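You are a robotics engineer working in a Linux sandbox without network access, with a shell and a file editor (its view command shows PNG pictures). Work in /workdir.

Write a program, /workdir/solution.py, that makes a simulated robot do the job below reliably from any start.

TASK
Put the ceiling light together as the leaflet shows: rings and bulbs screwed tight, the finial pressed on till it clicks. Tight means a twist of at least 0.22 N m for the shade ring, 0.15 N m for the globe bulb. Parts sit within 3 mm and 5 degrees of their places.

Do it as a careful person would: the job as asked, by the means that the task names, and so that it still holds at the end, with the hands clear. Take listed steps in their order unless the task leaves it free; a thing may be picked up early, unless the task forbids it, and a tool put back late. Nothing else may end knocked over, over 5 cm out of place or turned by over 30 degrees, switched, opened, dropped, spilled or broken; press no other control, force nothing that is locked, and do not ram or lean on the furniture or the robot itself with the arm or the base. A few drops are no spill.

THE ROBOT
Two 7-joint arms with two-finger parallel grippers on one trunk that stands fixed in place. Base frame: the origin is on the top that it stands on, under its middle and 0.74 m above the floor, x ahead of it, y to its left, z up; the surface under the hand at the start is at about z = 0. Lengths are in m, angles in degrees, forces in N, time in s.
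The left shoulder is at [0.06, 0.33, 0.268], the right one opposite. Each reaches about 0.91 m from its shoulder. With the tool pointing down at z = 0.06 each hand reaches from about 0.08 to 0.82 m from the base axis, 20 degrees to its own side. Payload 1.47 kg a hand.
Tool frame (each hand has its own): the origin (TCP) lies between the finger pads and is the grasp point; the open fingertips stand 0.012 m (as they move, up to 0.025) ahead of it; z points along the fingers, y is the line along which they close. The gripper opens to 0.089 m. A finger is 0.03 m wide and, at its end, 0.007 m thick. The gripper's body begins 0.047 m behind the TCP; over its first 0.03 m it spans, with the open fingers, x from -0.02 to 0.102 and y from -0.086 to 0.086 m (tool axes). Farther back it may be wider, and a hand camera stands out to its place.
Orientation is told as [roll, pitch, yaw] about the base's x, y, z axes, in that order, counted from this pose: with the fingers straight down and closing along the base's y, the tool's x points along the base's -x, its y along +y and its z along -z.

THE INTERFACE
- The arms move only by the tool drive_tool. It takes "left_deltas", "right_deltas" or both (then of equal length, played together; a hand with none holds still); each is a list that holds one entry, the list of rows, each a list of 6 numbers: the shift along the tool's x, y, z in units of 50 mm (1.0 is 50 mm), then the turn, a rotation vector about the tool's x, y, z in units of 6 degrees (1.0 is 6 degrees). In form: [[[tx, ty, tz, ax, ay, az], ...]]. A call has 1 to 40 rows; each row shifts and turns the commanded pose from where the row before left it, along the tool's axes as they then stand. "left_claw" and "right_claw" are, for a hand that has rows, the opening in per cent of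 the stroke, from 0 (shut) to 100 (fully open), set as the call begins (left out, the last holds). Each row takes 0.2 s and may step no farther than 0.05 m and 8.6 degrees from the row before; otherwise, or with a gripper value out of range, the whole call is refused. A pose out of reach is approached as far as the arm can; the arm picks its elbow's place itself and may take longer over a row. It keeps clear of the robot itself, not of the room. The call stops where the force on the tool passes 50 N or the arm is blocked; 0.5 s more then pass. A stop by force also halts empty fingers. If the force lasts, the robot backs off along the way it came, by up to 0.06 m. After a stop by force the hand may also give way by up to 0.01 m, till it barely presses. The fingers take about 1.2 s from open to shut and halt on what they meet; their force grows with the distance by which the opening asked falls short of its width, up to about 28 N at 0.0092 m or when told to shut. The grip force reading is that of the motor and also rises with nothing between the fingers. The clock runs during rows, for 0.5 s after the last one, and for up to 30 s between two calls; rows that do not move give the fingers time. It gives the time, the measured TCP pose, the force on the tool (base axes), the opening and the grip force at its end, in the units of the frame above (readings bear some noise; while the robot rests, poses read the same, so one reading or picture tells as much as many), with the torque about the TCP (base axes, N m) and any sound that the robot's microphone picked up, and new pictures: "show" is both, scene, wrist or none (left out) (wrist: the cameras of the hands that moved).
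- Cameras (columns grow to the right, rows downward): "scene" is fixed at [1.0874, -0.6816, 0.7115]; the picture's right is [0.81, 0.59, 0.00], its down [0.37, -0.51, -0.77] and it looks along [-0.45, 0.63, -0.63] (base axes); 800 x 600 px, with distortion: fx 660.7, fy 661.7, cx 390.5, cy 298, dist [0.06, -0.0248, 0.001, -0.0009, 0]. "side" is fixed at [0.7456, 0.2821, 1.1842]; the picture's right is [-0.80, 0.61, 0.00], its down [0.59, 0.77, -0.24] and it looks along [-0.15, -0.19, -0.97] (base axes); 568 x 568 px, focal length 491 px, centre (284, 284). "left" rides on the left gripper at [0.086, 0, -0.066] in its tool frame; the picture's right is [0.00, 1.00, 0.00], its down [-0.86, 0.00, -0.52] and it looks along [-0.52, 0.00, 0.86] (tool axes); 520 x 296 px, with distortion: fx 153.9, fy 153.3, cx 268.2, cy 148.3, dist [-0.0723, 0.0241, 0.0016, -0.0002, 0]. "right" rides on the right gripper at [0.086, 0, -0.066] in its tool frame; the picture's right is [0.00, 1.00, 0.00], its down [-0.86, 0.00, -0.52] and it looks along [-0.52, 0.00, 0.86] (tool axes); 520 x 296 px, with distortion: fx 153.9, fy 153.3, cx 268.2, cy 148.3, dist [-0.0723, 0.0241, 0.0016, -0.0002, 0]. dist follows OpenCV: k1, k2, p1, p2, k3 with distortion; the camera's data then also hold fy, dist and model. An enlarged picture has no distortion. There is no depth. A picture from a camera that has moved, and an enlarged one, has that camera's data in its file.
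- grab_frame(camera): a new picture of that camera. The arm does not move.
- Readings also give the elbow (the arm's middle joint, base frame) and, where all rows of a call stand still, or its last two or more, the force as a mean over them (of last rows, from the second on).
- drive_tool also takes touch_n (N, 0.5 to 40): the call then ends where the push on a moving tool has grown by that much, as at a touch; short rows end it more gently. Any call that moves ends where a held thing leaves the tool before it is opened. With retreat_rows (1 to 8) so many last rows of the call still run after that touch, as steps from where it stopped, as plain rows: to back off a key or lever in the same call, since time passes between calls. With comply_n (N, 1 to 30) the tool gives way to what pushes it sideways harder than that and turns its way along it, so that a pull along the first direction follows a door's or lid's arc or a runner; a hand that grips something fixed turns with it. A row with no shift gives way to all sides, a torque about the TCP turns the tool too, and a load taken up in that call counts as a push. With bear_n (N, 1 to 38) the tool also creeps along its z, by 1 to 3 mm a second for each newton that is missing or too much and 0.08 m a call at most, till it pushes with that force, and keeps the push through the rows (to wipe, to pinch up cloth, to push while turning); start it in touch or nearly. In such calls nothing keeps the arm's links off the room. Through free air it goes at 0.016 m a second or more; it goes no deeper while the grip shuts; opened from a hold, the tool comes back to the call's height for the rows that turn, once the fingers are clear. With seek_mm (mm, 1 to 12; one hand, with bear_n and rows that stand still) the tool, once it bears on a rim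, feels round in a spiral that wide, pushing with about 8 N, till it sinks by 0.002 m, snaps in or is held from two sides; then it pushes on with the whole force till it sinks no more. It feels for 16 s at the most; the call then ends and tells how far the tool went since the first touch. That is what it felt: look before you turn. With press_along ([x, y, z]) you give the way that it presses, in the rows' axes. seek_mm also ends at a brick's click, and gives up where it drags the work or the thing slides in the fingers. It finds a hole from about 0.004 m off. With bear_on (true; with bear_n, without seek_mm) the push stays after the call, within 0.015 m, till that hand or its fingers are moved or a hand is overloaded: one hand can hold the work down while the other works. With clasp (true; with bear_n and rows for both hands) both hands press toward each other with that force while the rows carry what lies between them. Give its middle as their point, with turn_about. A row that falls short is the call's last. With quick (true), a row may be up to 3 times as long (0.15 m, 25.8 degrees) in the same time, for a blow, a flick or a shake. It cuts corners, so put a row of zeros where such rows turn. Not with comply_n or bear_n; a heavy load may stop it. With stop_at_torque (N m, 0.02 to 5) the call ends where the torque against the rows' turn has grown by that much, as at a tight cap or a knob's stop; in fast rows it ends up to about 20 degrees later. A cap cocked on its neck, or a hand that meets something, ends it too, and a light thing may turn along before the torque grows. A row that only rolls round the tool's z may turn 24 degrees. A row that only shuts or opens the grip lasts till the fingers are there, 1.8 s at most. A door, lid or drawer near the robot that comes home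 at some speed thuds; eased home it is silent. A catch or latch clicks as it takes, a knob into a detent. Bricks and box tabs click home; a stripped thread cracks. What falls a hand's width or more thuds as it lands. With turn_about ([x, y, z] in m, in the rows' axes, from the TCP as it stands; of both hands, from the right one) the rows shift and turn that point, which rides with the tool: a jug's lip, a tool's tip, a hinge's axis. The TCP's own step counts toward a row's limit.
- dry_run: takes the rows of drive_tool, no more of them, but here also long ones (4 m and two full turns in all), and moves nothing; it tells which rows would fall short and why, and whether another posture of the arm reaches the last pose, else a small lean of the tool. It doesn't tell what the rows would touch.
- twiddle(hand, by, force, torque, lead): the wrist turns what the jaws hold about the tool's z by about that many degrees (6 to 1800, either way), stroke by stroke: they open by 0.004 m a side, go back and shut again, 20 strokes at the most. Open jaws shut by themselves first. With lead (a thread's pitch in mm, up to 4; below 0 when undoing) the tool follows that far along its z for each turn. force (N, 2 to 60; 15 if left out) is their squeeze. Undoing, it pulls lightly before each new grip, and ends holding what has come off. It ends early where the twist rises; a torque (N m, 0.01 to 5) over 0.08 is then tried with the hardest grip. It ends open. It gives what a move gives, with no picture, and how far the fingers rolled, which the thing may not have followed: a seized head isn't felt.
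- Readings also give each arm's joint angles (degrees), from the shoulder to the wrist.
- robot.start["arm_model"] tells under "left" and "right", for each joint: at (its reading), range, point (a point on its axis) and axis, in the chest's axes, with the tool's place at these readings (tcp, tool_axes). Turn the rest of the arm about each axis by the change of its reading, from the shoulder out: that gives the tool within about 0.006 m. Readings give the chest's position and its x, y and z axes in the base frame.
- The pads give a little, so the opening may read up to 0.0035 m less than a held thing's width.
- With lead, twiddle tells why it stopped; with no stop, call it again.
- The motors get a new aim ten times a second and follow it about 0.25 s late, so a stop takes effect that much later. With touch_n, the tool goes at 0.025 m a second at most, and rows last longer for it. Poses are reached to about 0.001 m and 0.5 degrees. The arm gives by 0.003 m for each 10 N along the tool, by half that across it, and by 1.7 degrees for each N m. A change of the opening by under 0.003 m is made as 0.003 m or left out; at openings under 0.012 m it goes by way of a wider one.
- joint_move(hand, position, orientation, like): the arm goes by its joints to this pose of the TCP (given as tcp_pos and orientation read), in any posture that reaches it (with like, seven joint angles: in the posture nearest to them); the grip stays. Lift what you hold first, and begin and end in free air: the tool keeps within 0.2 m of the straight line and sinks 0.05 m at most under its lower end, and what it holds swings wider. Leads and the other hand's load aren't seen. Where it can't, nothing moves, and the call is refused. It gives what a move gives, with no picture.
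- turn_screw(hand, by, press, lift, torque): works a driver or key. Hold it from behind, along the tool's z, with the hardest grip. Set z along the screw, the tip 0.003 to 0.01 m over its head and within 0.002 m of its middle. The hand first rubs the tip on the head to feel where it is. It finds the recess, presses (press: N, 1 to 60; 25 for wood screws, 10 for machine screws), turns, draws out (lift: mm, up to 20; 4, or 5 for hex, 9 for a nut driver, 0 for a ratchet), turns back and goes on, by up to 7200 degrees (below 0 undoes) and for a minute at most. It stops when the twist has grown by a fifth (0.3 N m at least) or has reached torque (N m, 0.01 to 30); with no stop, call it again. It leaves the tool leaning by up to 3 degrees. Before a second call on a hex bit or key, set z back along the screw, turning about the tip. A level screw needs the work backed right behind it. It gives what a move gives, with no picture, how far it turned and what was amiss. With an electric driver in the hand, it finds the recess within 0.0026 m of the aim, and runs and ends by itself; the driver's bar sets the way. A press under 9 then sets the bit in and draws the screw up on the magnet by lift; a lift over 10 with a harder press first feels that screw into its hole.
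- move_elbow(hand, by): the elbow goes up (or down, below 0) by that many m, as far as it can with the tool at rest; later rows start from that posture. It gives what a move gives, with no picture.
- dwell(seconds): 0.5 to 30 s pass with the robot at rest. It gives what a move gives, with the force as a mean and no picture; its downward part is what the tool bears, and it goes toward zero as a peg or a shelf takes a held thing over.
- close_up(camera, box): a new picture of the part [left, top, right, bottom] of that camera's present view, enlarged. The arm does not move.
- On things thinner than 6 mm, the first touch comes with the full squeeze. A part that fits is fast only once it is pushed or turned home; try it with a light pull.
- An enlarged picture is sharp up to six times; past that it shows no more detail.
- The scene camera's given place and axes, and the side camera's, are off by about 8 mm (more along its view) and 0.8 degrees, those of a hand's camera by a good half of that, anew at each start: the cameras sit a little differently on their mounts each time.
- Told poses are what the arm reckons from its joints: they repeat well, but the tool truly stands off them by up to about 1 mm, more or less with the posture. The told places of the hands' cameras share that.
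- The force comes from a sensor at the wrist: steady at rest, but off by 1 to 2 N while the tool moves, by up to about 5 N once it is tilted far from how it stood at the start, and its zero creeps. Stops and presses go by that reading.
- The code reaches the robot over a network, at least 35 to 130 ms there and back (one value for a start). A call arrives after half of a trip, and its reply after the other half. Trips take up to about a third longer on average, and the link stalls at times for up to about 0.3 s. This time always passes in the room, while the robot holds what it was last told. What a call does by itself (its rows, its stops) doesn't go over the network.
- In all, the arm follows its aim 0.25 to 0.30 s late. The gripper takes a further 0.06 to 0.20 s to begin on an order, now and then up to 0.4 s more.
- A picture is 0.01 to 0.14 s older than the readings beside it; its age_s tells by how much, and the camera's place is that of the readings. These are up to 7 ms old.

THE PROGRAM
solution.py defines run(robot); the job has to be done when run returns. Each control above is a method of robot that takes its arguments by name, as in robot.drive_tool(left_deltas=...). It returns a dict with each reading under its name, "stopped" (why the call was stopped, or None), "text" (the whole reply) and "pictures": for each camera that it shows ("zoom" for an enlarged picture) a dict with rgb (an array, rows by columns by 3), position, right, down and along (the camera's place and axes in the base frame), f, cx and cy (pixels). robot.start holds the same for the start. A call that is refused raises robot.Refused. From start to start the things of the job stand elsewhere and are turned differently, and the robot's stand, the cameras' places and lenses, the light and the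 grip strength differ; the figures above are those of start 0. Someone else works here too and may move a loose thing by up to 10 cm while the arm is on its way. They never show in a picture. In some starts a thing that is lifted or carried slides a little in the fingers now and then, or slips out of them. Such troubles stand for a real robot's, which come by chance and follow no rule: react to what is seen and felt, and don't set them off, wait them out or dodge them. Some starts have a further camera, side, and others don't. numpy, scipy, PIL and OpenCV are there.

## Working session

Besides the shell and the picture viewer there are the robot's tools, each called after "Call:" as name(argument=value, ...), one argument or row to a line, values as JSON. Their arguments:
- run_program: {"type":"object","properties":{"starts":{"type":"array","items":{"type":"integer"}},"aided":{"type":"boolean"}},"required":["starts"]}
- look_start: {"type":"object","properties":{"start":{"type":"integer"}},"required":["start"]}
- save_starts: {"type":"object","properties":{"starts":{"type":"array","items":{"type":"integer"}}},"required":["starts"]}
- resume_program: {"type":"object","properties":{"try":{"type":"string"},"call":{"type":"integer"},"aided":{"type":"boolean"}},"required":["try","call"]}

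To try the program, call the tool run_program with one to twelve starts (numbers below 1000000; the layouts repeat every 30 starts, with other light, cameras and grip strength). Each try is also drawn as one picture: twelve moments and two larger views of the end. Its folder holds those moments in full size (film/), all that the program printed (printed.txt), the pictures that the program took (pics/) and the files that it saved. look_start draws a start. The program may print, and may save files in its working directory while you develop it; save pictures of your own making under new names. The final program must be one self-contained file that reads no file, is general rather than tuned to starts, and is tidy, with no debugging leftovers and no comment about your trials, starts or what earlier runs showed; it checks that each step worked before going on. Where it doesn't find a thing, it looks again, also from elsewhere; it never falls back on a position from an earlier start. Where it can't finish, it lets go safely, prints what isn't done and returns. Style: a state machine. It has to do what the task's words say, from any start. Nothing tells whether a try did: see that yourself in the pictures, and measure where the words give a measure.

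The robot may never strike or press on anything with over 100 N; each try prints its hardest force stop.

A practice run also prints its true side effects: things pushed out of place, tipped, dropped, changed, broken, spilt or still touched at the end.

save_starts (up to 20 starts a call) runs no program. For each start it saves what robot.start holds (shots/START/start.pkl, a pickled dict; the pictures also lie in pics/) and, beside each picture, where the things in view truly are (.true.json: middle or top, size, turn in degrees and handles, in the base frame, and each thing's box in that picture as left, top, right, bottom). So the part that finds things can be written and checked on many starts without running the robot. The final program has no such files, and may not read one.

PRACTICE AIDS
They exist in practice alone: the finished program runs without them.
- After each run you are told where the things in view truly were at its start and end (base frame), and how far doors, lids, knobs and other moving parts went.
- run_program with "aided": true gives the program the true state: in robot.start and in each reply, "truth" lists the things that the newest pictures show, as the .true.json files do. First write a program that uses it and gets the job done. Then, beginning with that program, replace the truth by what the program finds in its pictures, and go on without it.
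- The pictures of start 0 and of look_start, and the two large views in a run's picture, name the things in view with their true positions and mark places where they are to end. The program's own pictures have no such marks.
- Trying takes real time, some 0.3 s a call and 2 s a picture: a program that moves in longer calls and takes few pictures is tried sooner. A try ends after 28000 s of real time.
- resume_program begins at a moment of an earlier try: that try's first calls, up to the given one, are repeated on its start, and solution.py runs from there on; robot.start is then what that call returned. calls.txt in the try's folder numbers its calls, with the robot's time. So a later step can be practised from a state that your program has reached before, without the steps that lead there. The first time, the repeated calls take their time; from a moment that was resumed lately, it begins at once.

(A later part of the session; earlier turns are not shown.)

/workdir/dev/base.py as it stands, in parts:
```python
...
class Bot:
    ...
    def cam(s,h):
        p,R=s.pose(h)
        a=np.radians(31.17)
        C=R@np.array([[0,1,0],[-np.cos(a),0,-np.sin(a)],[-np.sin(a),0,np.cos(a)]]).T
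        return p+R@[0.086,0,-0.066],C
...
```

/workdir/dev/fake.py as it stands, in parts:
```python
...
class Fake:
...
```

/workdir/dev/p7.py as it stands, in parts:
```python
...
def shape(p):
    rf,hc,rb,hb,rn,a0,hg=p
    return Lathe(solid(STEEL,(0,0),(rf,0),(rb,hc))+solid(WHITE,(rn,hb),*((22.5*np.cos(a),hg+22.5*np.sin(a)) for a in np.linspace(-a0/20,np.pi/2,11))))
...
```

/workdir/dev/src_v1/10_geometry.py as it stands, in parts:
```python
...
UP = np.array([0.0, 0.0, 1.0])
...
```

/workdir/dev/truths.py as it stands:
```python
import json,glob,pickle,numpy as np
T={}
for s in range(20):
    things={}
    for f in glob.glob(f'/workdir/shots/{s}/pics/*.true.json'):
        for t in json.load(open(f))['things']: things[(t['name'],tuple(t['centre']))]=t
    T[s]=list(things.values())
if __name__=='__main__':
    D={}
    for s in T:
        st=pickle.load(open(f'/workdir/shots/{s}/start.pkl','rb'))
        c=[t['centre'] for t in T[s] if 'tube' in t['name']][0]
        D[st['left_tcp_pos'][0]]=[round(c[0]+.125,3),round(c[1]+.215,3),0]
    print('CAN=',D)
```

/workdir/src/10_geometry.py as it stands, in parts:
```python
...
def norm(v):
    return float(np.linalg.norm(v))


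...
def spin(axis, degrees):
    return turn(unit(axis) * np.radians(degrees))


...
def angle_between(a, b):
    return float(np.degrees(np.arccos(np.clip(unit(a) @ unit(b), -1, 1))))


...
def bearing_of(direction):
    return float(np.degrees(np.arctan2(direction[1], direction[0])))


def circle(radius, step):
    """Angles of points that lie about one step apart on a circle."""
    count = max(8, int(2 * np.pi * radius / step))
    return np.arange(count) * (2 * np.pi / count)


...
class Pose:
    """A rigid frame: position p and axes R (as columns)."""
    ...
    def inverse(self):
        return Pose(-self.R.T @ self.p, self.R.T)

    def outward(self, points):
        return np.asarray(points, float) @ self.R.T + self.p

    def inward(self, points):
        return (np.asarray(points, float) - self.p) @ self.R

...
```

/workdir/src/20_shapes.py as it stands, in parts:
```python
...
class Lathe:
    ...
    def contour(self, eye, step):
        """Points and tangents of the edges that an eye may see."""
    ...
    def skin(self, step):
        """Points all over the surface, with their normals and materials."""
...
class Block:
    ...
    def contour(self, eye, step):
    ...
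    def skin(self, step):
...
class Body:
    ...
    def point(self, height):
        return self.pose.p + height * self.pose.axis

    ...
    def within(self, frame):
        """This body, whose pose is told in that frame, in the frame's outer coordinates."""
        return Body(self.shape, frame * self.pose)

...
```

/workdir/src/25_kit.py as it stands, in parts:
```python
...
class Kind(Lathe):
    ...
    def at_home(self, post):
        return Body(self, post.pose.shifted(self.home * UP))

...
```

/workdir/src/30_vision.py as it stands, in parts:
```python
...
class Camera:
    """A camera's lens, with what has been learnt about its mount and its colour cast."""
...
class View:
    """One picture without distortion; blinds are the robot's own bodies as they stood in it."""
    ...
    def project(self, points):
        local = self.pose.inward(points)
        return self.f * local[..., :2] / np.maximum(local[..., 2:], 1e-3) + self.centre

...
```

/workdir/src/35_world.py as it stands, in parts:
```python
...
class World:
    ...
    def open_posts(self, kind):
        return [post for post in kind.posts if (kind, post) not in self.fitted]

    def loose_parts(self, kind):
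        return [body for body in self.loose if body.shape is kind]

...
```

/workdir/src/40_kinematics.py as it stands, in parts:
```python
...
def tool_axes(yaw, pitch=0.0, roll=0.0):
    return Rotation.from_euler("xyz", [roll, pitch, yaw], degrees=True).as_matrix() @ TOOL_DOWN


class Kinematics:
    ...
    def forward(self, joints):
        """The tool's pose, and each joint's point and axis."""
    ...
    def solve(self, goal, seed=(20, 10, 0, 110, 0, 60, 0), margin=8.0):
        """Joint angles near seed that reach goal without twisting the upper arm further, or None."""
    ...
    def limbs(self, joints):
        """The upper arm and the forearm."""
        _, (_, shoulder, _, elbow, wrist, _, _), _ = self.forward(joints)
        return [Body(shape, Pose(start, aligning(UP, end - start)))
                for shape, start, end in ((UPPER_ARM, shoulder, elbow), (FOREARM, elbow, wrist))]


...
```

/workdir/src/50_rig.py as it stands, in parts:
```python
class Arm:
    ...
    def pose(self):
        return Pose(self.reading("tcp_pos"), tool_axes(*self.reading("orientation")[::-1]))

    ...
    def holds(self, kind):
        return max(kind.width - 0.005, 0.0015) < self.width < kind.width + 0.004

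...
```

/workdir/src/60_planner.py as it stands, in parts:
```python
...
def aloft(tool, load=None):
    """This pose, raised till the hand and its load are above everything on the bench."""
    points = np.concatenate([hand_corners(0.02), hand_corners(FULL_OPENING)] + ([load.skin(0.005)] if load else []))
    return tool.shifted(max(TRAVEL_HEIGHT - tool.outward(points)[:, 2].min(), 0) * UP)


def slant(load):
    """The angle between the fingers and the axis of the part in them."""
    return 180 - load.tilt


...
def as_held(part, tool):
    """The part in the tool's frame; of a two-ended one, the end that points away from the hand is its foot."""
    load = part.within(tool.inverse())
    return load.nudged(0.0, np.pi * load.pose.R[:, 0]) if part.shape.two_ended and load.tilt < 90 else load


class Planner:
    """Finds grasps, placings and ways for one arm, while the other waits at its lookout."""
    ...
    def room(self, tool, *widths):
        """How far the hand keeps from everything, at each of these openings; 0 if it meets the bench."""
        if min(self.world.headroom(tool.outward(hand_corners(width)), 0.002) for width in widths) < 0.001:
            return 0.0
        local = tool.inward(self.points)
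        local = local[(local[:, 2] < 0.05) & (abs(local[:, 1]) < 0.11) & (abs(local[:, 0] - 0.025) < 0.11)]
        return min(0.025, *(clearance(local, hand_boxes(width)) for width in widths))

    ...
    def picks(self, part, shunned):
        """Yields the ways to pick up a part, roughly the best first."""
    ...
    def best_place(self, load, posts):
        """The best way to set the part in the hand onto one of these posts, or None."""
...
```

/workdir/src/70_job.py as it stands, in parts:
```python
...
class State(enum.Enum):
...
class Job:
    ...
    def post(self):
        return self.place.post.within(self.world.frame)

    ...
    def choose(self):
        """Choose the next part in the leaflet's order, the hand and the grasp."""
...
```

```bash
cd /workdir && cat dev/trace.py dev/fake.py dev/lib.py dev/p5.py dev/p5.sh; cat tmp/f0.txt | tail -40
```

```text
# ---- development trace (not part of the final program)
import pickle, time, sys, traceback
np.set_printoptions(precision=1, suppress=True, linewidth=250)
class Recorder:
    def __init__(s, robot):
        s._r, s.start, s.Refused, s.log, s.truth, s.t = robot, robot.start, robot.Refused, [], [], 0
        s.log.append(('start', {}, s._slim(robot.start)))
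    def _slim(s, r):
        return {k: ({c: {**{a: b for a, b in p.items() if a != 'rgb'}} for c, p in v.items()} if k == 'pictures' else v) for k, v in r.items()}
    def __getattr__(s, name):
        def call(**k):
            try: r = getattr(s._r, name)(**k)
            except s.Refused as e:
                s.log.append((name, k, str(e))); print('   REFUSED', name, e); raise
            s.log.append((name, k, s._slim(r))); s.t = r.get('time', s.t)
            if r.get('truth'): s.truth = (s.truth + [r['truth']])[-3:]
            extra = [x[:110] for x in r['text'].split('\n') if x.startswith(('stopped', 'heard', 'the '))]
            if extra and name != 'close_up':
                h = k.get('hand') or ('left' if 'left_deltas' in k else 'right')
                print(f"     #{len(s.log)-1}", {a: b for a, b in k.items() if a in ('touch_n', 'bear_n', 'seek_mm')}, 'z', r[h+'_tcp_pos'][2], 'F', r[h+'_ft_force'], 'Tz', r[h+'_ft_torque'][2], 'w', r[h+'_grip_width'], extra)
            return r
        return call
    def err(s, body, name=None):
        ts = [t for tr in s.truth[::-1] for t in tr if t['name'] == (name or body.shape.name)]
        if not ts: return f'at {body.middle*1000} tilt {body.tilt:.1f}'
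        t = min(ts, key=lambda t: norm(body.middle - t['centre']))
        return f"at {body.middle*1000} err {(body.middle - t['centre'])*1000} tilt {body.tilt:.1f}/{t['tilt']}"
def traced(robot):
    global refine
    rec = Recorder(robot); last = {}
    def wrap(cls, name, before=None, after=None):
        f = getattr(cls, name); f = getattr(f, 'raw', f)
        def g(self, *a, **k):
            if before: before(self, *a)
            try: r = f(self, *a, **k)
            except Setback as e:
                if before: print('   SETBACK', name, e)
                raise
            if after: after(self, r, *a)
            return r
        g.raw = f; setattr(cls, name, g)
    raw = getattr(refine, 'raw', refine)
    def refine(*a, **k):
        last['fit'] = raw(*a, **k); return last['fit']
    refine.raw = raw
    def att(tool): return f"lean {angle_between(tool.axis,-UP):.0f}>{bearing_of(tool.axis):.0f} yaw {bearing_of(-tool.R[:,0]):.0f}"
    notes = dict(
        survey=lambda j, r: print('   lamp', j.world.frame.p*1000, 'leaflet', len(j.world.leaflet), 'missing', [j.world.missing(k) for k in LEAFLET_ORDER], [(c.mount_error.p*1000, np.degrees(rotvec_of(c.mount_error.R))) for c in j.rig.cameras.values()]),
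        choose=lambda j, r: r is State.APPROACH and print('== PICK', j.kind.name, j.pick.arm.side, j.pick.part.middle*1000, f'tilt {j.pick.part.tilt:.0f} cost {j.pick.cost:.1f}', att(j.pick.tool), f'open {j.pick.opening:.3f}'),
        insert=lambda j, r: print(f'   inserted {(j.height - j.kind.home - j.kind.thread)*1000:.1f}', att(j.arm.pose), 'post', j.place.post.pose.p[:2]*1000),
        check=lambda j, r: print('   checked', rec.err(last['fit'][0]), 'off', (last['fit'][0].middle - j.kind.at_home(j.post).middle)*1000, f"sup {last['fit'][1].support:.2f} fastened {j.fastened} fitted {len(j.world.fitted)}"))
    for st in State:
        if st is not State.DONE:
            wrap(Job, st.value, lambda j, n=st.value: print(f' [{rec.t:.0f}s #{len(rec.log)}] {n}'), notes.get(st.value))
    wrap(Job, 'measure_load', None, lambda j, r, *a: print('   load', j.load.point(j.kind.waist)*1000, f'slant {slant(j.load):.1f} w {j.arm.width}', rec.err(j.load.within(j.arm.pose)), f"sup {last['fit'][1].support:.2f}"))
    wrap(Job, 'tighten', None, lambda j, r, *a: print('   tighten', r, [e[2][j.arm.side+'_ft_torque'][2] for e in list(itertools.takewhile(lambda e: not e[2]['stopped'], rec.log[::-1]))[::-1]], 'z', j.arm.pose.p[2]))
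    wrap(World, 'follow', None, lambda w, r, *a: print('   follow', r and rec.err(r), f"sup {last['fit'][1].support:.2f}"))
    wrap(World, 'register', None, lambda w, r, *a: print(f'   register {r:.2f} yaw {bearing_of(w.frame.R[:,0]):.1f}', rec.err(Body(Block((1, 1, 112), 0), w.frame), 'lamp canopy')))
    wrap(World, '_admit', None, lambda w, r, b: b in w.loose and print('   found', b.shape.name, rec.err(b), f"sup {last['fit'][1].support:.2f}"))
    return rec
def run(robot):
    rec = traced(robot)
    try: Job(rec).run()
    except Exception: traceback.print_exc(file=sys.stdout)
    pickle.dump(rec.log, open('log.pkl', 'wb'))
    print('cpu', time.process_time(), 'sim', rec.t)
    print(' ' * 3000)
exec(open('/workdir/dev/lib.py').read())
exec(compile(open('/workdir/dev/trace.py').read(),'/workdir/dev/trace.py','exec'))
from truths import T
K={k.name:k for k in LEAFLET_ORDER}
def layout(s,seed=0):
    rng=np.random.default_rng(seed*100+s);w=World()
    c=np.array([t['centre'] for t in T[s] if 'tube' in t['name']][0])+[.125,.215,0];c[2]=.012
    w._set_lamp(Pose(c))
    t=([t for t in T[s] if 'leaf' in t['name']] or [dict(centre=[.2,0],yaw=90)])[0]
    w.leaflet=[LEAFLET.within(Pose([*t['centre'][:2],0],spin(UP,t['yaw']-90))*Pose([.092,0,0]))]
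    from scipy.spatial import cKDTree
    for t in sorted(T[s],key=lambda t:t.get('tilt',0)):
        if t['name'] in K:
            k=K[t['name']];best=None
            tree=cKDTree(np.concatenate([b.skin(.005) for b in w.bodies() if b.shape is not WORK_BOARD.shape])) if t['tilt'] else None
            for a in rng.permutation(np.arange(0,360,7)):
                R=aligning(UP,heading(a,90-t['tilt']));b=Body(k,Pose(np.array(t['centre'])-R[:,2]*k.height/2,R))
                if not t['tilt']: best=(0,b);break
                bad=max(abs(w.headroom(b.skin(.003)))-.001,0)+.01*(tree.query(b.skin(.004))[0]<.003).sum()
                if best is None or bad<best[0]: best=(bad,b)
            b=best[1];w.loose.append(b.within(Pose(-np.clip(w.headroom(b.skin(.003)),-.001,.001)*UP)))
    return w
class Fake:
    class Refused(Exception): pass
    def __init__(s,n,seed=0):
        s.start=pickle.load(open(f'/workdir/shots/{n}/start.pkl','rb'));s.w=layout(n,seed);s.t=0;s.H={}
        rng=np.random.default_rng(n);s.errs={c:Pose(rng.normal(0,.002,3),turn(rng.normal(0,.005,3))) for c in ('left','right','scene')}
        for a in Rig(s).arms: s.H[a.side]=type('H',(),dict(T=a.pose,q=a.joints,w=.0888,m=a.model,mount=a.camera_mount,held=None,tz=0,part=None))()
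        s.over={};s.snapped=False
    def reply(s,stopped=None,extra=''):
        r=dict(stopped=stopped,time=s.t,text=(f'stopped: {stopped}\n' if stopped else '')+extra,pictures={})
        for n,h in s.H.items():
            r.update({n+'_tcp_pos':list(np.round(h.T.p,4)),n+'_orientation':list(np.round(Rotation.from_matrix(h.T.R@TOOL_DOWN).as_euler('xyz',degrees=True),1)),n+'_ft_force':[0,0,0],n+'_ft_torque':[0,0,round(h.tz,2)],n+'_grip_width':round(h.w,4),n+'_joint angles':list(h.q)})
        return r
    def parts(s): return s.w.loose+[h.held.within(h.T) for h in s.H.values() if h.held]
    def bump(s,h,what):
        P=np.concatenate([b.skin(.005) for b in s.w.bodies() if b.shape is not WORK_BOARD.shape and norm(b.middle-h.T.p)<b.shape.reach+.2] +[np.zeros((0,3))])
        L=h.T.inward(P);c=clearance(L[L[:,2]<.03],hand_boxes(round(h.w,4)))
        if c<.0003 or s.w.headroom(h.T.outward(hand_corners(round(h.w,4))))<0: print('   !!BUMP',what,h.T.p*1000)
    def dwell(s,seconds): s.t+=seconds;return s.reply()
    def joint_move(s,hand,position,orientation,like):
        h=s.H[hand];q0=h.q;zs=[]
        for q in np.linspace(q0,like,8): h.T=h.m.forward(q)[0];s.bump(h,'fly');zs.append(h.T.p[2])
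        assert min(zs)>min(zs[0],zs[-1])-.05
        s.t+=1+abs(q0-like).max()/50;h.q=np.array(like);h.T=Pose(position,tool_axes(*orientation[::-1]));return s.reply()
    def seat(s,b):
        for p in b.shape.posts:
            x,y,z=(s.w.frame*p.pose).inward(b.pose.p)
            if np.hypot(x,y)<.02: return p,np.hypot(x,y),z
        return None,0,0
    def drive_tool(s,touch_n=None,bear_n=None,seek_mm=None,press_along=None,stop_at_torque=None,turn_about=(0,0,0),**k):
        n='left' if 'left_deltas' in k else 'right';h=s.H[n];rows=np.array(k[n+'_deltas'][0]);json.dumps(k);assert 1<=len(rows)<=40
        if n+'_claw' in k:
            w=k[n+'_claw']/100*.089;s.t+=1
            if h.held and w>h.w:
                b=h.held.within(h.T);p,d,z=s.seat(b)
                if p and z<p.shape.height: b=Body(b.shape,Pose((s.w.frame*p.pose).outward([0,0,min(z,b.shape.home+b.shape.thread)])))
                s.w.loose.append(b);h.held=None;h.tz=0
            if not h.held:
                h.w,w0=w,h.w
                for b in s.w.loose:
                    L=h.T.inward(b.skin(.002));L=L[(abs(L[:,0])<.015)&(abs(L[:,1])<w0/2)&(abs(L[:,2])<.023)]
                    if w==0 and len(L) and L[:,2].min()<.021:
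                        s.w.loose.remove(b);h.held=as_held(b,h.T);h.w=b.shape.width
                        if not s.seat(b)[0]: h.held=h.held.within(Pose([0,-(L[:,1].max()+L[:,1].min())/2,0]))
                        break
        A=Pose(turn_about);stopped=None
        for i,row in enumerate(rows):
            assert norm(row[:3])<=1.0001 and norm(row[3:])*6<=(24 if not row[:5].any() else 8.6),row
            T1=h.T*A*Pose(row[:3]*.05,turn(np.radians(row[3:]*6)))*A.inverse();s.t+=.2
            if h.held:
                b=h.held.within(T1);p,d,z=s.seat(b);kd=b.shape
                if p:
                    key=(kd,p);o=s.over.setdefault(key,-kd.thread/max(kd.pitch,1e-9)*360)
                    if kd.pitch and z<kd.home+kd.thread+.002 and row[5]>0:
                        s.over[key]=o=o+row[5]*6
                        if stop_at_torque and o>4: s.over[key]=o=4;stopped='torque'
                        h.tz=max(o,0)*.03
                    low=p.shape.height if d>.002 and z>p.shape.height-.006 else kd.home+max(-o,0)/360*kd.pitch
                    if seek_mm and d<seek_mm*MM+.001:
                        T1=T1.shifted(np.append(((s.w.frame*p.pose).p-b.pose.p)[:2],0));low=kd.home+kd.thread;stopped='sank'
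                    if z<low-1e-4 or bear_n:
                        T1=T1.shifted((low-z)*UP)
                        if not bear_n and (touch_n or z<low-.003): stopped='touch' if touch_n else 'FORCE 50'
            h.T=T1;q=h.m.solve(T1,h.q,0)
            if q is None or abs(q-h.q).max()>40: print('   !!NO IK',h.q,q);stopped='blocked'
            else: h.q=q
            if i%3==0 or i==len(rows)-1: s.bump(h,'drive')
            if stopped: break
        s.t+=.6
        return s.reply(stopped,'heard: snap' if bear_n and bear_n>20 and not h.held else '')
    def close_up(s,camera,box):
        p0=s.start['pictures'][camera];Hh,W=p0['rgb'].shape[:2];json.dumps(box)
        assert 0<=box[0]<box[2]<=W and 0<=box[1]<box[3]<=Hh,box
        told=camera_pose(p0) if camera=='scene' else s.H[camera].T*s.H[camera].mount
        k=min(W/(box[2]-box[0]),Hh/(box[3]-box[1]))*.95
        pic=dict(position=told.p,right=told.R[:,0],down=told.R[:,1],along=told.R[:,2],f=p0['f']*k,cx=W/2+k*(p0['cx']-(box[0]+box[2])/2),cy=Hh/2+k*(p0['cy']-(box[1]+box[3])/2),rgb=p0['rgb'])
        cam=Camera(camera,p0);cam.mount_error=s.errs[camera]
        v=View(cam,pic,[b for h in s.H.values() for b in [x.within(h.T) for x in hand_boxes(round(h.w,4))]+h.m.limbs(h.q)])
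        st=2 if camera=='scene' else 1
        B=[b for b in s.w.lamp(s.w.frame)+s.w.fixtures+s.w.leaflet+s.parts() if v.may_show(b)]
        m=np.concatenate([v.expected(g+(st-1)/2,B)[1] for g in np.array_split(v.grid(st),12)])
        pic['rgb']=np.clip(cv2.GaussianBlur(cv2.resize(colour_of(TONES)[m].astype(np.float32),(W,Hh)),(0,0),.8),0,255).astype(np.uint8)
        return dict(text='',stopped=None,pictures=dict(zoom=pic),truth=[dict(name=b.shape.name,centre=b.middle,tilt=round(b.tilt)) for b in s.parts()]+[dict(name='lamp canopy',centre=s.w.frame.p+.056*UP,tilt=0)])
if __name__=='__main__':
    rec=traced(Fake(int(sys.argv[1])));Job(rec).run();print('cpu',time.process_time(),'pictures',sum(e[0]=='close_up' for e in rec.log))
import json,glob,pickle,os,sys,time
for f in sorted(glob.glob('/workdir/src/*.py')): exec(compile(open(f).read(),f,'exec'))
sys.path.insert(0,'/workdir/dev')
from mont import mont
np.set_printoptions(precision=2,suppress=True,linewidth=200)
def loadpic(f):
    p=json.load(open(f[:-4]+'.json')); p['rgb']=np.ascontiguousarray(cv2.imread(f)[:,:,::-1]); return p
def overlay(view,bodies,others=(),k=1,found=False,blinds=False):
    im=cv2.resize(np.ascontiguousarray(np.clip(view.raw*view.camera.gain,0,255).astype(np.uint8)[:,:,::-1]),None,fx=k,fy=k,interpolation=cv2.INTER_CUBIC)
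    if blinds:
        m=view.expected(view.grid(3),[])[1]==ROBOT
        im[::3*k,::3*k][m]=(255,0,255)
    for i,b in enumerate(bodies):
        if not view.may_show(b): continue
        e=Edges(view,b,list(bodies[:i])+list(bodies[i+1:])+list(others),0.001)
        px=view.project(b.pose.outward(e.local))
        m=e.misses(b.pose)
        for p,q,s,mm in zip(px,e.found,e.strength,m):
            c=(0,255,0) if s>0.28 and abs(mm)<1.3 else (0,0,255)
            x,y=((q if found else p)+0.5)*k
            if 0<=x<im.shape[1] and 0<=y<im.shape[0]: im[int(y):int(y)+1+(k>1),int(x):int(x)+1+(k>1)]=c
    return im
def survey(s):
    d=f'/workdir/runs/014_start{s}/'
    log=pickle.load(open(d+'log.pkl','rb'))
    cams={n:Camera(n,loadpic(d+f'pics/000_{n}.png')) for n in ('left','right','scene')}
    vs=[]
    for e,f in zip(log,sorted(glob.glob(d+'pics/*zoom.png'))):
        st=e['state'];bl=[]
        for h in ('left','right'):
            o=st[h+'_orientation'];T=Pose(st[h+'_tcp_pos'],tool_axes(o[2],o[1],o[0]))
            bl+=[b.within(T) for b in hand_boxes(st[h+'_grip_width'])]
        v=View(cams[e['cam']],loadpic(f),bl);v.tag=e['tag'];vs.append(v)
    return cams,vs
def crop(v,b,others=(),px=200,r=None,mat=None):
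    c=v.project(b.middle);r=(r or b.shape.reach*1.5)*v.scale_at(b.middle);k=px/2/r
    M=np.array([[k,0,px/2-k*c[0]],[0,k,px/2-k*c[1]]])
    src=np.clip(v.raw*v.camera.gain*1.2,0,255).astype(np.uint8)[:,:,::-1]
    if mat is not None:
        L=Clues(v,[]).likeness; src=(np.stack([L[m] for m in mat],-1)*255).astype(np.uint8)
    im=cv2.warpAffine(np.ascontiguousarray(src),M,(px,px),flags=cv2.INTER_CUBIC)
    if mat is None:
        e=Edges(v,b,list(others),0.001);P_=v.project(b.pose.outward(e.local))
        for p,s_,m in zip(P_@M[:,:2].T+M[:,2],e.strength,e.misses(b.pose)): cv2.circle(im,tuple(int(round(a)) for a in p),1,(0,255,0) if s_>.28 and abs(m)<1.3 else (0,0,255),-1)
    return im
def strip(views,b,others=(),n=5,mat=None,px=200):
    vs=[v for v in views if v.holds(v.project(b.middle)) and v.pose.inward(b.middle)[2]>0][:n]
    pad=[np.zeros((px,px,3),np.uint8)]*(n-len(vs))
    return [crop(v,b,others,px) for v in vs]+pad+([crop(v,b,px=px,mat=mat) for v in vs]+pad if mat else [])
exec(open('/workdir/dev/lib.py').read())
from truths import T
_m=World.measure
def meas(self,b,views,*a):
    r=_m(self,b,views,*a);b=r[0]
    tt=min([t for t in T[s] if t['name']==b.shape.name],key=lambda t:norm(b.middle-t['centre']));e=norm(b.middle-tt['centre'])*1000
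    res.append(f"{r[1].support:.2f}/{r[1].edges}:"+(f"{e:.1f},{b.tilt-tt['tilt']:.0f}" if e<8 else f'FALSE{b.middle[:2]}'));return r
World.measure=meas
for s in map(int,sys.argv[1:]):
    cams,vs=survey(s);w=World();t0=time.time()
    c=np.array([t['centre'] for t in T[s] if 'tube' in t['name']][0])+[.125,.215,0];c[2]=.012
    ok=w.spot_lamp([vs[i] for i in (3,7,12)]);a=(w.frame.p-c)*1000,round(w.frame.degrees_to(Pose()))
    ok2=w.calibrate([vs[i] for i in (3,6,9,11,14)])
    w.find_leaflet([vs[i] for i in (5,3,6,11)])
    t=[t for t in T[s] if 'leaf' in t['name']][0];F=Pose([*t['centre'][:2],0],spin(UP,t['yaw']-90))*Pose([.092,0,0])*LEAFLET.pose
    print('==',s,ok,*a,ok2,(w.frame.p-c)*1000,round(w.frame.degrees_to(Pose()),1),'leaf',[((b.pose.p-F.p)*1000,round(b.pose.degrees_to(F),1)) for b in w.leaflet],f'{time.time()-t0:.1f}s')
    V=[vs[i] for i in (2,3,4,6,7,10,11,12,15)]
    for kind in (SHADE,BULB,SLEEVE,RING,TUBE,FINIAL):
        t0=time.time();res=[];w.discover(kind,V)
        print(f'  {kind.name[-6:]} miss {w.missing(kind)} {time.time()-t0:.1f}s','  '.join(res))
cd /workdir; export OMP_NUM_THREADS=1; (python3 dev/p5.py 1 2 5 8 > tmp/a.txt 2>&1 &  python3 dev/p5.py 9 10 11 14 > tmp/b.txt 2>&1; wait); cat tmp/a.txt tmp/b.txt
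   load [-0.  -0.3 12.1] slant 0.0 w 0.049 at [455.5  29.8 128.9] err [-0.3  0.1 -0.1] tilt 0.1/0 sup 0.96
 [87s #74] insert
     #74 {'touch_n': 4} z 0.066 F [0, 0, 0] Tz 0 w 0.049 ['stopped: touch']
   inserted -0.1 lean 0>0 yaw -90 post [-94.   0.]
 [91s #75] release
 [96s #77] check
   register 0.99 yaw 0.2 at [549.8  30.4  67.9] err [-0.2  0.4 -0.1] tilt 0.0/0
   checked at [455.8  30.2  49. ] err [-0.2  0.2 -0. ] tilt 0.1/0 off [-0.   0.   0.1] sup 0.95 fastened False fitted 2
 [96s #80] choose
   SETBACK choose no socket sleeve lies so that it can be taken
 [96s #80] recover
 [97s #81] choose
   SETBACK choose no socket sleeve lies so that it can be taken
 [97s #81] recover
 [99s #82] choose
   SETBACK choose no socket sleeve lies so that it can be taken
 [99s #82] recover
 [100s #83] choose
   SETBACK choose no socket sleeve lies so that it can be taken
 [100s #83] recover
 [102s #84] choose
   SETBACK choose no socket sleeve lies so that it can be taken
 [102s #84] recover
 [103s #85] choose
   SETBACK choose no socket sleeve lies so that it can be taken
 [103s #85] recover
 [105s #86] choose
   SETBACK choose no socket sleeve lies so that it can be taken
 [105s #86] recover
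 [106s #87] choose
   SETBACK choose no socket sleeve lies so that it can be taken
 [106s #87] recover
 [108s #88] choose
   SETBACK choose no socket sleeve lies so that it can be taken
 [108s #88] recover
 [109s #89] choose
   SETBACK choose no socket sleeve lies so that it can be taken
 [109s #89] finish
Not fitted: 1 x socket sleeve, 1 x stem tube, 1 x finial, 3 x enamel shade, 3 x shade ring, 3 x globe bulb. Last trouble: choose: no socket sleeve lies so that it can be taken
cpu 33.989359991 pictures 38
```

View /workdir/start0/pics/000_scene.png

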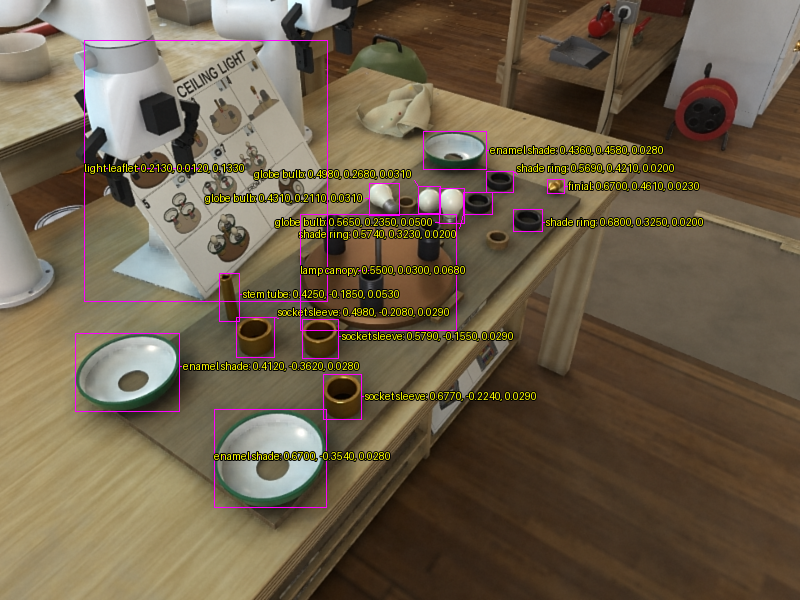

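```bash
cd /workdir && cat > dev/plan_all.py <<'EOF'
import sys
argv=sys.argv[1:];__name__='x'
exec(open('/workdir/dev/fake.py').read())
def att(tool): return f"lean {angle_between(tool.axis,-UP):.0f}>{bearing_of(tool.axis):.0f} yaw {bearing_of(-tool.R[:,0]):.0f}"
def plan(n,seed=0,verbose=True):
    f=Fake(n,seed);j=Job(f);j.world=f.w;t0=time.time();out=[]
    while True:
        try: st=j.choose()
        except Setback as e:
            print(n,'FAIL',e,[(p.middle*1000,round(p.tilt),round(bearing_of(p.pose.axis))) for p in j.world.loose_parts(j.kind)]);return j
        if st is State.FINISH: break
        if st is State.SEARCH:
            j.world.fitted[j.kind,j.world.open_posts(j.kind)[0]]=j.kind.at_home(j.world.open_posts(j.kind)[0]);continue
        p=j.pick;load=as_held(p.part,p.tool);j.world.loose.remove(p.part)
        P=Planner(j.world,p.arm);pl=P.best_place(load,j.world.open_posts(j.kind))
        if verbose or p.cost>6 or slant(load)>20: print(n,j.kind.name[-6:],p.arm.side,np.round(p.part.middle*1000),f'tilt {p.part.tilt:.0f}>{bearing_of(p.part.pose.axis):.0f} cost {p.cost:.1f}',att(p.tool),f'room {P.room(p.tool,p.opening,j.kind.width)*1000:.0f} slant {slant(load):.0f} ->',round(bearing_of(pl.post.pose.p)),att(pl.tool),f'{pl.cost:.1f}')
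        j.world.fitted[j.kind,pl.post]=j.kind.at_home(pl.post)
    print(n,'ok',f'{time.time()-t0:.0f}s')
if argv and argv[0]!='-':
    for n in argv: j=plan(int(n)%100,int(n)//100,len(argv)==1)
EOF
export OMP_NUM_THREADS=1; python3 - <<'EOF'
import sys
sys.argv=['x','0']
exec(open('/workdir/dev/plan_all.py').read())
if j:
    part=j.world.loose_parts(j.kind)[0];arm=j.rig.arms[1]
    P=Planner(j.world,arm,[part])
    pk=list(P.picks(part,[]));print(len(pk))
    load=as_held(part,pk[0].tool);post=j.world.open_posts(j.kind)[0]
    for a in range(0,360,30):
        tool=Pose(post.within(j.world.frame).point(0),spin(UP,a))*load.pose.inverse()
        low=arm.model.solve(tool);high=arm.model.solve(aloft(tool,load))
        print(a,P.room(tool,.049,.061),low,high,arm.model.solve(tool,margin=-100))
    print(arm.model.low,arm.model.high)
EOF
```

```text
0 sleeve right [ 579. -155.   29.] tilt 0>53 cost 2.1 lean 0>0 yaw -75 room 17 slant 0 -> -60 lean 0>128 yaw -0 2.0
0 sleeve right [ 498. -208.   29.] tilt 0>53 cost 2.9 lean 0>0 yaw -45 room 25 slant 0 -> 180 lean 0>98 yaw -0 2.8
0 FAIL no socket sleeve lies so that it can be taken [(array([ 677., -224.,   29.]), 0, 53)]
114
0 0.005604888663818546 [ 39.4  57.3   0.   56.9   0.   65.8 -20.6] [ 39.4  57.    0.   34.7   0.   88.3 -20.6] [ 39.4  57.3   0.   56.9   0.   65.8 -20.6]
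30 0.005599991387320152 [ 39.4  57.3   0.   56.9   0.   65.9 -50.6] [ 39.4  57.    0.   34.7   0.   88.3 -50.6] [ 39.4  57.3   0.   56.9   0.   65.9 -50.6]
60 0.005604888663819274 [ 39.4  57.3   0.   56.8   0.   65.9 -80.6] [ 39.4  57.1   0.   34.5   0.   88.4 -80.6] [ 39.4  57.3   0.   56.8   0.   65.9 -80.6]
90 0.00561957795539853 [  39.4   57.3    0.    56.9    0.    65.8 -110.6] [  39.4   57.2    0.    34.4    0.    88.4 -110.6] [  39.4   57.3    0.    56.9    0.    65.8 -110.6]
120 0.00564405164962197 [  39.4   57.3    0.    56.8    0.    65.9 -140.6] [  39.4   57.1    0.    34.6    0.    88.3 -140.6] [  39.4   57.3    0.    56.8    0.    65.9 -140.6]
150 0.0056195847737666865 None None [  39.4   57.3    0.    56.9    0.    65.8 -170.6]
180 0.000697289767430144 [ 39.4  57.3   0.   56.8   0.   65.9 159.4] [ 39.4  57.1   0.   34.5   0.   88.4 159.4] [ 39.4  57.3   0.   56.8   0.   65.9 159.4]
210 0.005599998205692236 [ 39.4  57.3   0.   56.9   0.   65.9 129.4] [ 39.4  57.    0.   34.7   0.   88.3 129.4] [ 39.4  57.3   0.   56.9   0.   65.9 129.4]
240 0.005604895482192701 [39.4 57.3  0.  56.9  0.  65.8 99.4] [39.4 56.9  0.  34.8  0.  88.2 99.4] [39.4 57.3  0.  56.9  0.  65.8 99.4]
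270 0.005619584773773393 [39.4 57.3  0.  56.9  0.  65.9 69.4] [39.4 57.1  0.  34.6  0.  88.3 69.4] [39.4 57.3  0.  56.9  0.  65.9 69.4]
300 0.005644051649611884 [39.4 57.3  0.  56.9  0.  65.8 39.4] [39.4 56.9  0.  34.8  0.  88.2 39.4] [39.4 57.3  0.  56.9  0.  65.8 39.4]
330 0.005619577955391893 [39.4 57.3  0.  56.9  0.  65.8  9.4] [39.4 57.   0.  34.7  0.  88.3  9.4] [39.4 57.3  0.  56.9  0.  65.8  9.4]
[-175. -116. -175.   -3. -175.  -95. -175.] [175. 118. 175. 181. 175. 178. 175.]
```

```bash
cd /workdir && export OMP_NUM_THREADS=1; python3 - <<'EOF'
import sys
sys.argv=['x','-']
exec(open('/workdir/dev/plan_all.py').read())
def seg(P,a,b):
    t=np.clip((P-a)@(b-a)/((b-a)@(b-a)),0,1);return np.linalg.norm(P-a-t[:,None]*(b-a),axis=1).min()
for n in range(20):
    f=Fake(n);j=Job(f);w=f.w;P=w.leaflet[0].skin(.012);row=[]
    if n==0: print(j.rig.arms[1].model.forward(np.zeros(7))[1]*1000)
    for arm,post in ((j.rig.arms[0],SOCKETS[2]),(j.rig.arms[0],SOCKETS[1]),(j.rig.arms[1],SOCKETS[0]),(j.rig.arms[1],SOCKETS[1])):
        tool=Pose(post.within(w.frame).point(.034),tool_axes(0));r=[]
        for q3 in (0,20,40):
            q=arm.model.solve(tool,(20,40,-arm.sign*q3,90,0,60,0),-50)
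            if q is None: r.append('--');continue
            pts=arm.model.forward(q)[1];r.append(f"{seg(P,pts[1],pts[3])*1000:.0f}/{seg(P,pts[3],pts[4])*1000:.0f}")
        row.append(' '.join(r))
    print(n,w.frame.p[:2],'leaf',w.leaflet[0].pose.p[:2],round(bearing_of(w.leaflet[0].pose.R[:,1])-90),'chest',f.start['chest position'][2],' | '.join(row))
EOF
```

```text
[[  59.9 -330.   268. ]
 [  59.9 -330.   268. ]
 [  59.9 -330.   561.1]
 [ 112.4 -330.   561. ]
 [  34.9 -330.   903.5]
 [  34.9 -330.   903.5]
 [ -41.1 -329.9 1000.5]]
0 [0.6 0. ] leaf [0.3 0. ] 11 chest 0.268 95/216 84/193 70/162 | 125/220 121/208 117/194 | 76/144 78/150 78/149 | 154/185 154/192 154/198
1 [ 0.6 -0. ] leaf [ 0.3 -0. ] 0 chest 0.268 94/163 83/147 69/123 | 160/193 157/182 152/167 | 77/185 78/194 78/196 | 122/193 123/201 123/210
2 [0.6 0. ] leaf [ 0.3 -0.1] -8 chest 0.2681 118/185 107/171 93/147 | 173/187 170/180 167/172 | 55/181 60/196 64/206 | 95/212 97/225 99/240
3 [0.6 0. ] leaf [ 0.3 -0.1] 5 chest 0.2681 144/217 127/195 106/165 | 182/222 177/212 169/198 | 54/167 49/177 42/181 | 100/205 98/214 95/223
4 [0.6 0. ] leaf [0.3 0. ] 6 chest 0.268 88/204 80/185 68/156 | 126/209 124/199 120/186 | 75/151 79/159 81/161 | 147/190 148/198 149/207
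5 [0.6 0. ] leaf [ 0.3 -0.1] -10 chest 0.268 124/174 115/162 104/141 | 188/171 186/165 183/157 | 54/170 58/185 60/195 | 99/200 101/214 102/228
6 [0.6 0. ] leaf [0.3 0.1] 9 chest 0.2681 67/214 60/193 51/162 | 94/219 92/208 89/194 | 91/150 100/159 105/165 | 167/190 170/198 173/206
7 [0.6 0. ] leaf [0.3 0. ] 0 chest 0.2678 92/204 83/186 71/158 | 131/211 129/202 126/190 | 70/174 77/187 82/193 | 124/210 127/221 129/232
8 [0.6 0. ] leaf [0.3 0. ] 1 chest 0.268 87/188 83/173 78/147 | 133/190 132/182 131/171 | 80/151 86/160 90/164 | 153/187 155/197 157/207
9 [ 0.6 -0. ] leaf [0.3 0. ] -2 chest 0.2679 64/179 58/161 51/137 | 114/210 112/199 110/183 | 103/206 113/219 121/230 | 142/217 145/226 148/237
10 [0.6 0. ] leaf [0.3 0. ] 0 chest 0.2681 80/187 80/171 79/146 | 123/188 123/180 124/169 | 94/152 103/162 110/169 | 169/188 172/198 176/209
11 [0.6 0. ] leaf [0.3 0. ] -10 chest 0.268 100/175 102/164 99/142 | 155/174 156/168 158/160 | 97/173 107/189 115/198 | 152/204 157/217 162/232
12 [ 0.5 -0. ] leaf [0.3 0. ] -3 chest 0.2678 77/210 71/191 63/163 | 109/206 108/196 106/184 | 114/236 122/250 129/264 | 138/214 140/222 142/232
13 [0.6 0.1] leaf [0.3 0.1] 3 chest 0.268 81/226 80/212 78/188 | 106/195 106/191 105/185 | -- -- -- | 154/180 158/192 161/200
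14 [0.6 0. ] leaf [ 0.3 -0. ] -5 chest 0.2681 111/180 104/167 95/143 | 169/179 168/172 165/163 | 61/161 65/174 67/181 | 119/194 120/206 121/219
15 [ 0.5 -0. ] leaf [0.3 0. ] 0 chest 0.268 91/199 84/182 76/154 | 131/188 130/179 128/168 | 102/216 108/226 113/233 | 135/187 136/193 138/202
16 [ 0.5 -0. ] leaf [ 0.3 -0.1] 1 chest 0.2681 138/198 123/180 105/153 | 187/184 184/175 179/164 | 74/211 72/220 68/221 | 100/180 99/186 98/195
17 [0.6 0. ] leaf [0.3 0.1] 0 chest 0.2681 81/183 85/168 85/144 | 114/181 117/174 119/163 | 139/157 154/175 165/189 | 224/182 231/193 237/206
18 [0.6 0. ] leaf [0.3 0. ] -3 chest 0.2682 85/202 77/185 68/159 | 124/210 123/201 120/190 | 83/186 91/200 97/208 | 129/219 133/232 136/244
19 [0.5 0.1] leaf [0.3 0. ] 0 chest 0.2681 115/230 108/215 99/192 | 140/183 139/179 138/175 | 67/164 72/177 75/184 | 123/189 124/201 125/215
```

```bash
cd /workdir && ls runs; grep -il leaflet runs/*/*.txt | head; grep -ih "leaflet" runs/*/printed.txt | cut -c1-300 | head -5; ls runs/010_start0 runs/010_start0/film; python3 - <<'EOF'
import pickle
for n in range(20):
    s=pickle.load(open(f'/workdir/shots/{n}/start.pkl','rb'))
    print(n,{k:[round(x,2) for x in v['position']] for k,v in s['pictures'].items() if k in('scene','side')})
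EOF
```

```text
002_start0
003_start0
004_start0
005_start0
006_start0
007_start0
008_start0
009_start0
010_start0
011_start0
012_start0
013_start0
013_start1
013_start2
013_start3
013_start4
013_start5
013_start6
013_start7
013_start8
013_start9
014_start1
014_start10
014_start11
014_start14
014_start2
014_start5
014_start8
014_start9
runs/002_start0/printed.txt
runs/003_start0/printed.txt
[{'name': 'socket sleeve', 'centre': [0.677, -0.224, 0.029], 'size': [0.05, 0.05, 0.034], 'yaw': -97.0, 'tilt': 0, 'foot_top_z': [0.012, 0.046]}, {'name': 'enamel shade', 'centre': [0.67, -0.354, 0.028], 'size': [0.134, 0.134, 0.031], 'yaw': -174.0, 'tilt': 0, 'foot_top_z': [0.012, 0.043]}, {'name':
[{'name': 'socket sleeve', 'centre': [0.677, -0.224, 0.029], 'size': [0.05, 0.05, 0.034], 'yaw': -97.0, 'tilt': 0, 'foot_top_z': [0.012, 0.046]}, {'name': 'enamel shade', 'centre': [0.67, -0.354, 0.028], 'size': [0.134, 0.134, 0.031], 'yaw': -174.0, 'tilt': 0, 'foot_top_z': [0.012, 0.043]}, {'name':
runs/010_start0:
calls.txt
film
film.png
pics
printed.txt
solution.py

runs/010_start0/film:
00_186s.png
01_196s.png
02_222s.png
03_235s.png
04_248s.png
05_256s.png
06_271s.png
07_287s.png
08_303s.png
09_320s.png
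10_353s.png
11_353s.png
0 {'scene': [np.float64(1.09), np.float64(-0.68), np.float64(0.71)], 'side': [np.float64(0.75), np.float64(0.28), np.float64(1.18)]}
1 {'scene': [np.float64(0.79), np.float64(-0.82), np.float64(0.77)], 'side': [np.float64(0.92), np.float64(-0.23), np.float64(1.11)]}
2 {'scene': [np.float64(0.86), np.float64(-0.66), np.float64(0.92)], 'side': [np.float64(0.9), np.float64(0.08), np.float64(1.18)]}
3 {'scene': [np.float64(1.15), np.float64(0.67), np.float64(0.8)], 'side': [np.float64(0.9), np.float64(-0.24), np.float64(1.14)]}
4 {'scene': [np.float64(1.31), np.float64(-0.45), np.float64(0.9)], 'side': [np.float64(0.85), np.float64(0.24), np.float64(1.28)]}
5 {'scene': [np.float64(0.85), np.float64(-0.55), np.float64(0.97)], 'side': [np.float64(0.98), np.float64(0.17), np.float64(1.09)]}
6 {'scene': [np.float64(0.9), np.float64(0.64), np.float64(1.05)], 'side': [np.float64(1.04), np.float64(0.07), np.float64(1.19)]}
7 {'scene': [np.float64(1.21), np.float64(0.6), np.float64(1.27)], 'side': [np.float64(0.7), np.float64(0.04), np.float64(1.21)]}
8 {'scene': [np.float64(1.24), np.float64(0.84), np.float64(1.06)], 'side': [np.float64(0.88), np.float64(-0.23), np.float64(1.12)]}
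9 {'scene': [np.float64(0.94), np.float64(0.61), np.float64(0.93)], 'side': [np.float64(0.87), np.float64(-0.07), np.float64(1.19)]}
10 {'scene': [np.float64(1.07), np.float64(0.89), np.float64(0.69)], 'side': [np.float64(0.81), np.float64(0.08), np.float64(1.22)]}
11 {'scene': [np.float64(1.28), np.float64(0.51), np.float64(0.8)], 'side': [np.float64(0.87), np.float64(-0.24), np.float64(1.15)]}
12 {'scene': [np.float64(1.02), np.float64(0.58), np.float64(0.87)], 'side': [np.float64(0.82), np.float64(0.05), np.float64(1.18)]}
13 {'scene': [np.float64(0.91), np.float64(0.7), np.float64(1.0)], 'side': [np.float64(0.71), np.float64(0.01), np.float64(1.23)]}
14 {'scene': [np.float64(0.87), np.float64(0.83), np.float64(0.7)], 'side': [np.float64(0.92), np.float64(-0.06), np.float64(1.12)]}
15 {'scene': [np.float64(0.98), np.float64(-0.63), np.float64(0.88)], 'side': [np.float64(0.92), np.float64(0.06), np.float64(1.14)]}
16 {'scene': [np.float64(0.79), np.float64(-0.81), np.float64(0.84)], 'side': [np.float64(0.9), np.float64(-0.04), np.float64(1.16)]}
17 {'scene': [np.float64(1.01), np.float64(-0.46), np.float64(0.93)], 'side': [np.float64(0.8), np.float64(0.16), np.float64(1.12)]}
18 {'scene': [np.float64(0.85), np.float64(0.84), np.float64(0.7)], 'side': [np.float64(0.89), np.float64(0.01), np.float64(1.14)]}
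19 {'scene': [np.float64(0.83), np.float64(0.75), np.float64(0.86)], 'side': [np.float64(0.76), np.float64(0.12), np.float64(1.15)]}
```

```bash
cd /workdir && export OMP_NUM_THREADS=1; python3 - <<'EOF'
import sys
sys.argv=['x','-']
exec(open('/workdir/dev/plan_all.py').read())
for n in range(20):
    f=Fake(n);r=Rig(f)
    for c in ('scene','side'):
        p=f.start['pictures'][c];v=View(Camera(c,p),p,[])
        for a in r.arms:
            pts=a.model.forward(a.joints)[1]
            h=v.holds(v.project(pts[[1,3,4]]))
            if h.sum()>1: print(n,c,a.side,h,v.project(pts[3]))
EOF
head -c 1500 runs/010_start0/calls.txt; ls runs/009_start0/film runs/008_start0/film runs/007_start0/film
```

```text
1 side right [ True False  True] [-167.3   42.7]
2 side left [ True False  True] [575.6 -69.3]
2 side right [ True False  True] [  66.9 -119.1]
4 scene right [ True False  True] [-16.8  37.6]
4 side left [ True  True  True] [373.3   4.3]
4 side right [ True  True  True] [29.7  4.1]
5 side left [ True False  True] [647.6 -75.6]
6 scene left [ True  True False] [774.2  45.9]
6 side left [ True False  True] [404.7 -64.5]
6 side right [ True False  True] [ 36.4 -42.7]
7 scene left [ True  True  True] [768.4  12.7]
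7 side left [ True False  True] [ 452.2 -124.8]
7 side right [ True False  True] [-70.9 -65.8]
8 scene left [ True False  True] [850.4  61. ]
9 scene left [ True False  True] [868.6  50.6]
9 side left [ True False  True] [ 521.  -141.7]
9 side right [ True False  True] [ -0.2 -58.1]
10 scene left [ True  True  True] [702.5  26.7]
10 scene right [ True False  True] [393.3 -13.9]
12 side left [ True False  True] [660.8 -67.6]
13 scene left [ True False  True] [871.8  82.3]
13 side left [ True False  True] [ 137.3 -165.2]
14 side right [ True False  True] [ -53.3 -126.4]
15 scene right [ True False  True] [-233.8   22.9]
15 side left [ True False  True] [584.4 -85. ]
15 side right [ True False  True] [  75.4 -131. ]
19 side left [ True False  True] [632.4 -59.6]
1 2.4 s drive_tool
2 4.9 s drive_tool
3 6.9 s drive_tool
4 8.7 s drive_tool
5 10.9 s drive_tool
6 13.6 s drive_tool
7 14.8 s drive_tool
8 14.9 s close_up
9 14.9 s close_up
10 15.0 s grab_frame
11 17.0 s drive_tool
12 34.2 s drive_tool
13 35.2 s drive_tool
14 37.2 s drive_tool
15 38.4 s drive_tool
16 40.6 s drive_tool
17 42.6 s drive_tool
18 44.5 s drive_tool
19 46.7 s drive_tool
20 48.7 s drive_tool
21 49.9 s drive_tool
22 54.5 s drive_tool
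23 55.5 s drive_tool
24 56.7 s drive_tool
25 58.1 s drive_tool
26 60.3 s drive_tool
27 62.3 s drive_tool
28 64.4 s drive_tool
29 66.6 s drive_tool
30 68.5 s drive_tool
31 69.7 s drive_tool
32 71.2 s drive_tool
33 76.6 s drive_tool
34 77.6 s drive_tool
35 78.8 s drive_tool
36 80.2 s drive_tool
37 80.3 s close_up
38 82.3 s drive_tool
39 84.0 s drive_tool
40 85.7 s drive_tool
41 87.2 s drive_tool
42 89.4 s drive_tool
43 90.6 s drive_tool
44 90.7 s close_up
45 90.7 s close_up
46 90.8 s close_up
47 96.9 s drive_tool
48 97.8 s drive_tool
49 99.0 s drive_tool
50 100.4 s drive_tool
51 103.0 s drive_tool
52 103.1 s close_up
53 105.5 s drive_tool
54 107.5 s drive_tool
55 109.4 s drive_tool
56 111.0 s drive_tool
57 112.9 s drive_tool
58 113.7 s drive_tool
59 113.7 s grab_frame
60 113.8 s grab_frame
61 113.9 s grab_frame
62 113.9 s close_up
63 126.5 s drive_tool
64 127.7 s drive_tool
65 128.5 s drive_tool
66 131.5 s drive_tool
67 134.9 s drive_tool
68 138.3 s drive_tool
69 140.3 s drive_tool
70 141.7 s drive_tool
71 143.4 s drive_tool
72 145.6 s jointruns/007_start0/film:
00_103s.png
01_103s.png
02_109s.png
03_109s.png
04_127s.png
05_127s.png
06_135s.png
07_135s.png
08_142s.png
09_142s.png
10_145s.png
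11_145s.png

runs/008_start0/film:
00_140s.png
01_149s.png
02_149s.png
03_158s.png
04_158s.png
05_168s.png
06_168s.png
07_177s.png
08_177s.png
09_188s.png
10_188s.png
11_188s.png

runs/009_start0/film:
00_140s.png
01_149s.png
02_158s.png
03_168s.png
04_177s.png
05_188s.png
06_199s.png
07_222s.png
08_235s.png
09_235s.png
10_248s.png
11_248s.png
```

```bash
cd /workdir && export OMP_NUM_THREADS=1; cat > dev/armview.py <<'EOF'
import sys
sys.argv=['x','-']
exec(open('/workdir/dev/plan_all.py').read())
out=[]
for n,c in ((7,'scene'),(10,'scene'),(4,'side'),(4,'scene')):
    f=Fake(n);r=Rig(f)
    p=f.start['pictures'][c];cam=Camera(c,p);p=dict(p);p['rgb']=cv2.undistort(np.ascontiguousarray(p['rgb']),cam.matrix,cam.distortion);v=View(cam,p,[])
    im=np.ascontiguousarray(v.raw[:,:,::-1])
    for a in r.arms:
        pts=a.model.forward(a.joints)[1]
        for b in a.model.limbs(a.joints):
            for q in v.project(b.pose.outward(b.shape.contour(b.pose.inward(v.pose.p),.005)[0])): cv2.circle(im,tuple(int(x) for x in q),1,(0,255,0),-1)
        cv2.polylines(im,[v.project(pts).astype(np.int32)],False,(0,0,255),1)
    o=np.zeros((400,800,3),np.uint8);o[:,:im.shape[1]]=im[:400];out.append(o)
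cv2.imwrite('/workdir/tmp/arm.png',np.vstack([np.hstack(out[:2]),np.hstack(out[2:])]))
EOF
python3 dev/armview.py
```

```text
(no output)
```

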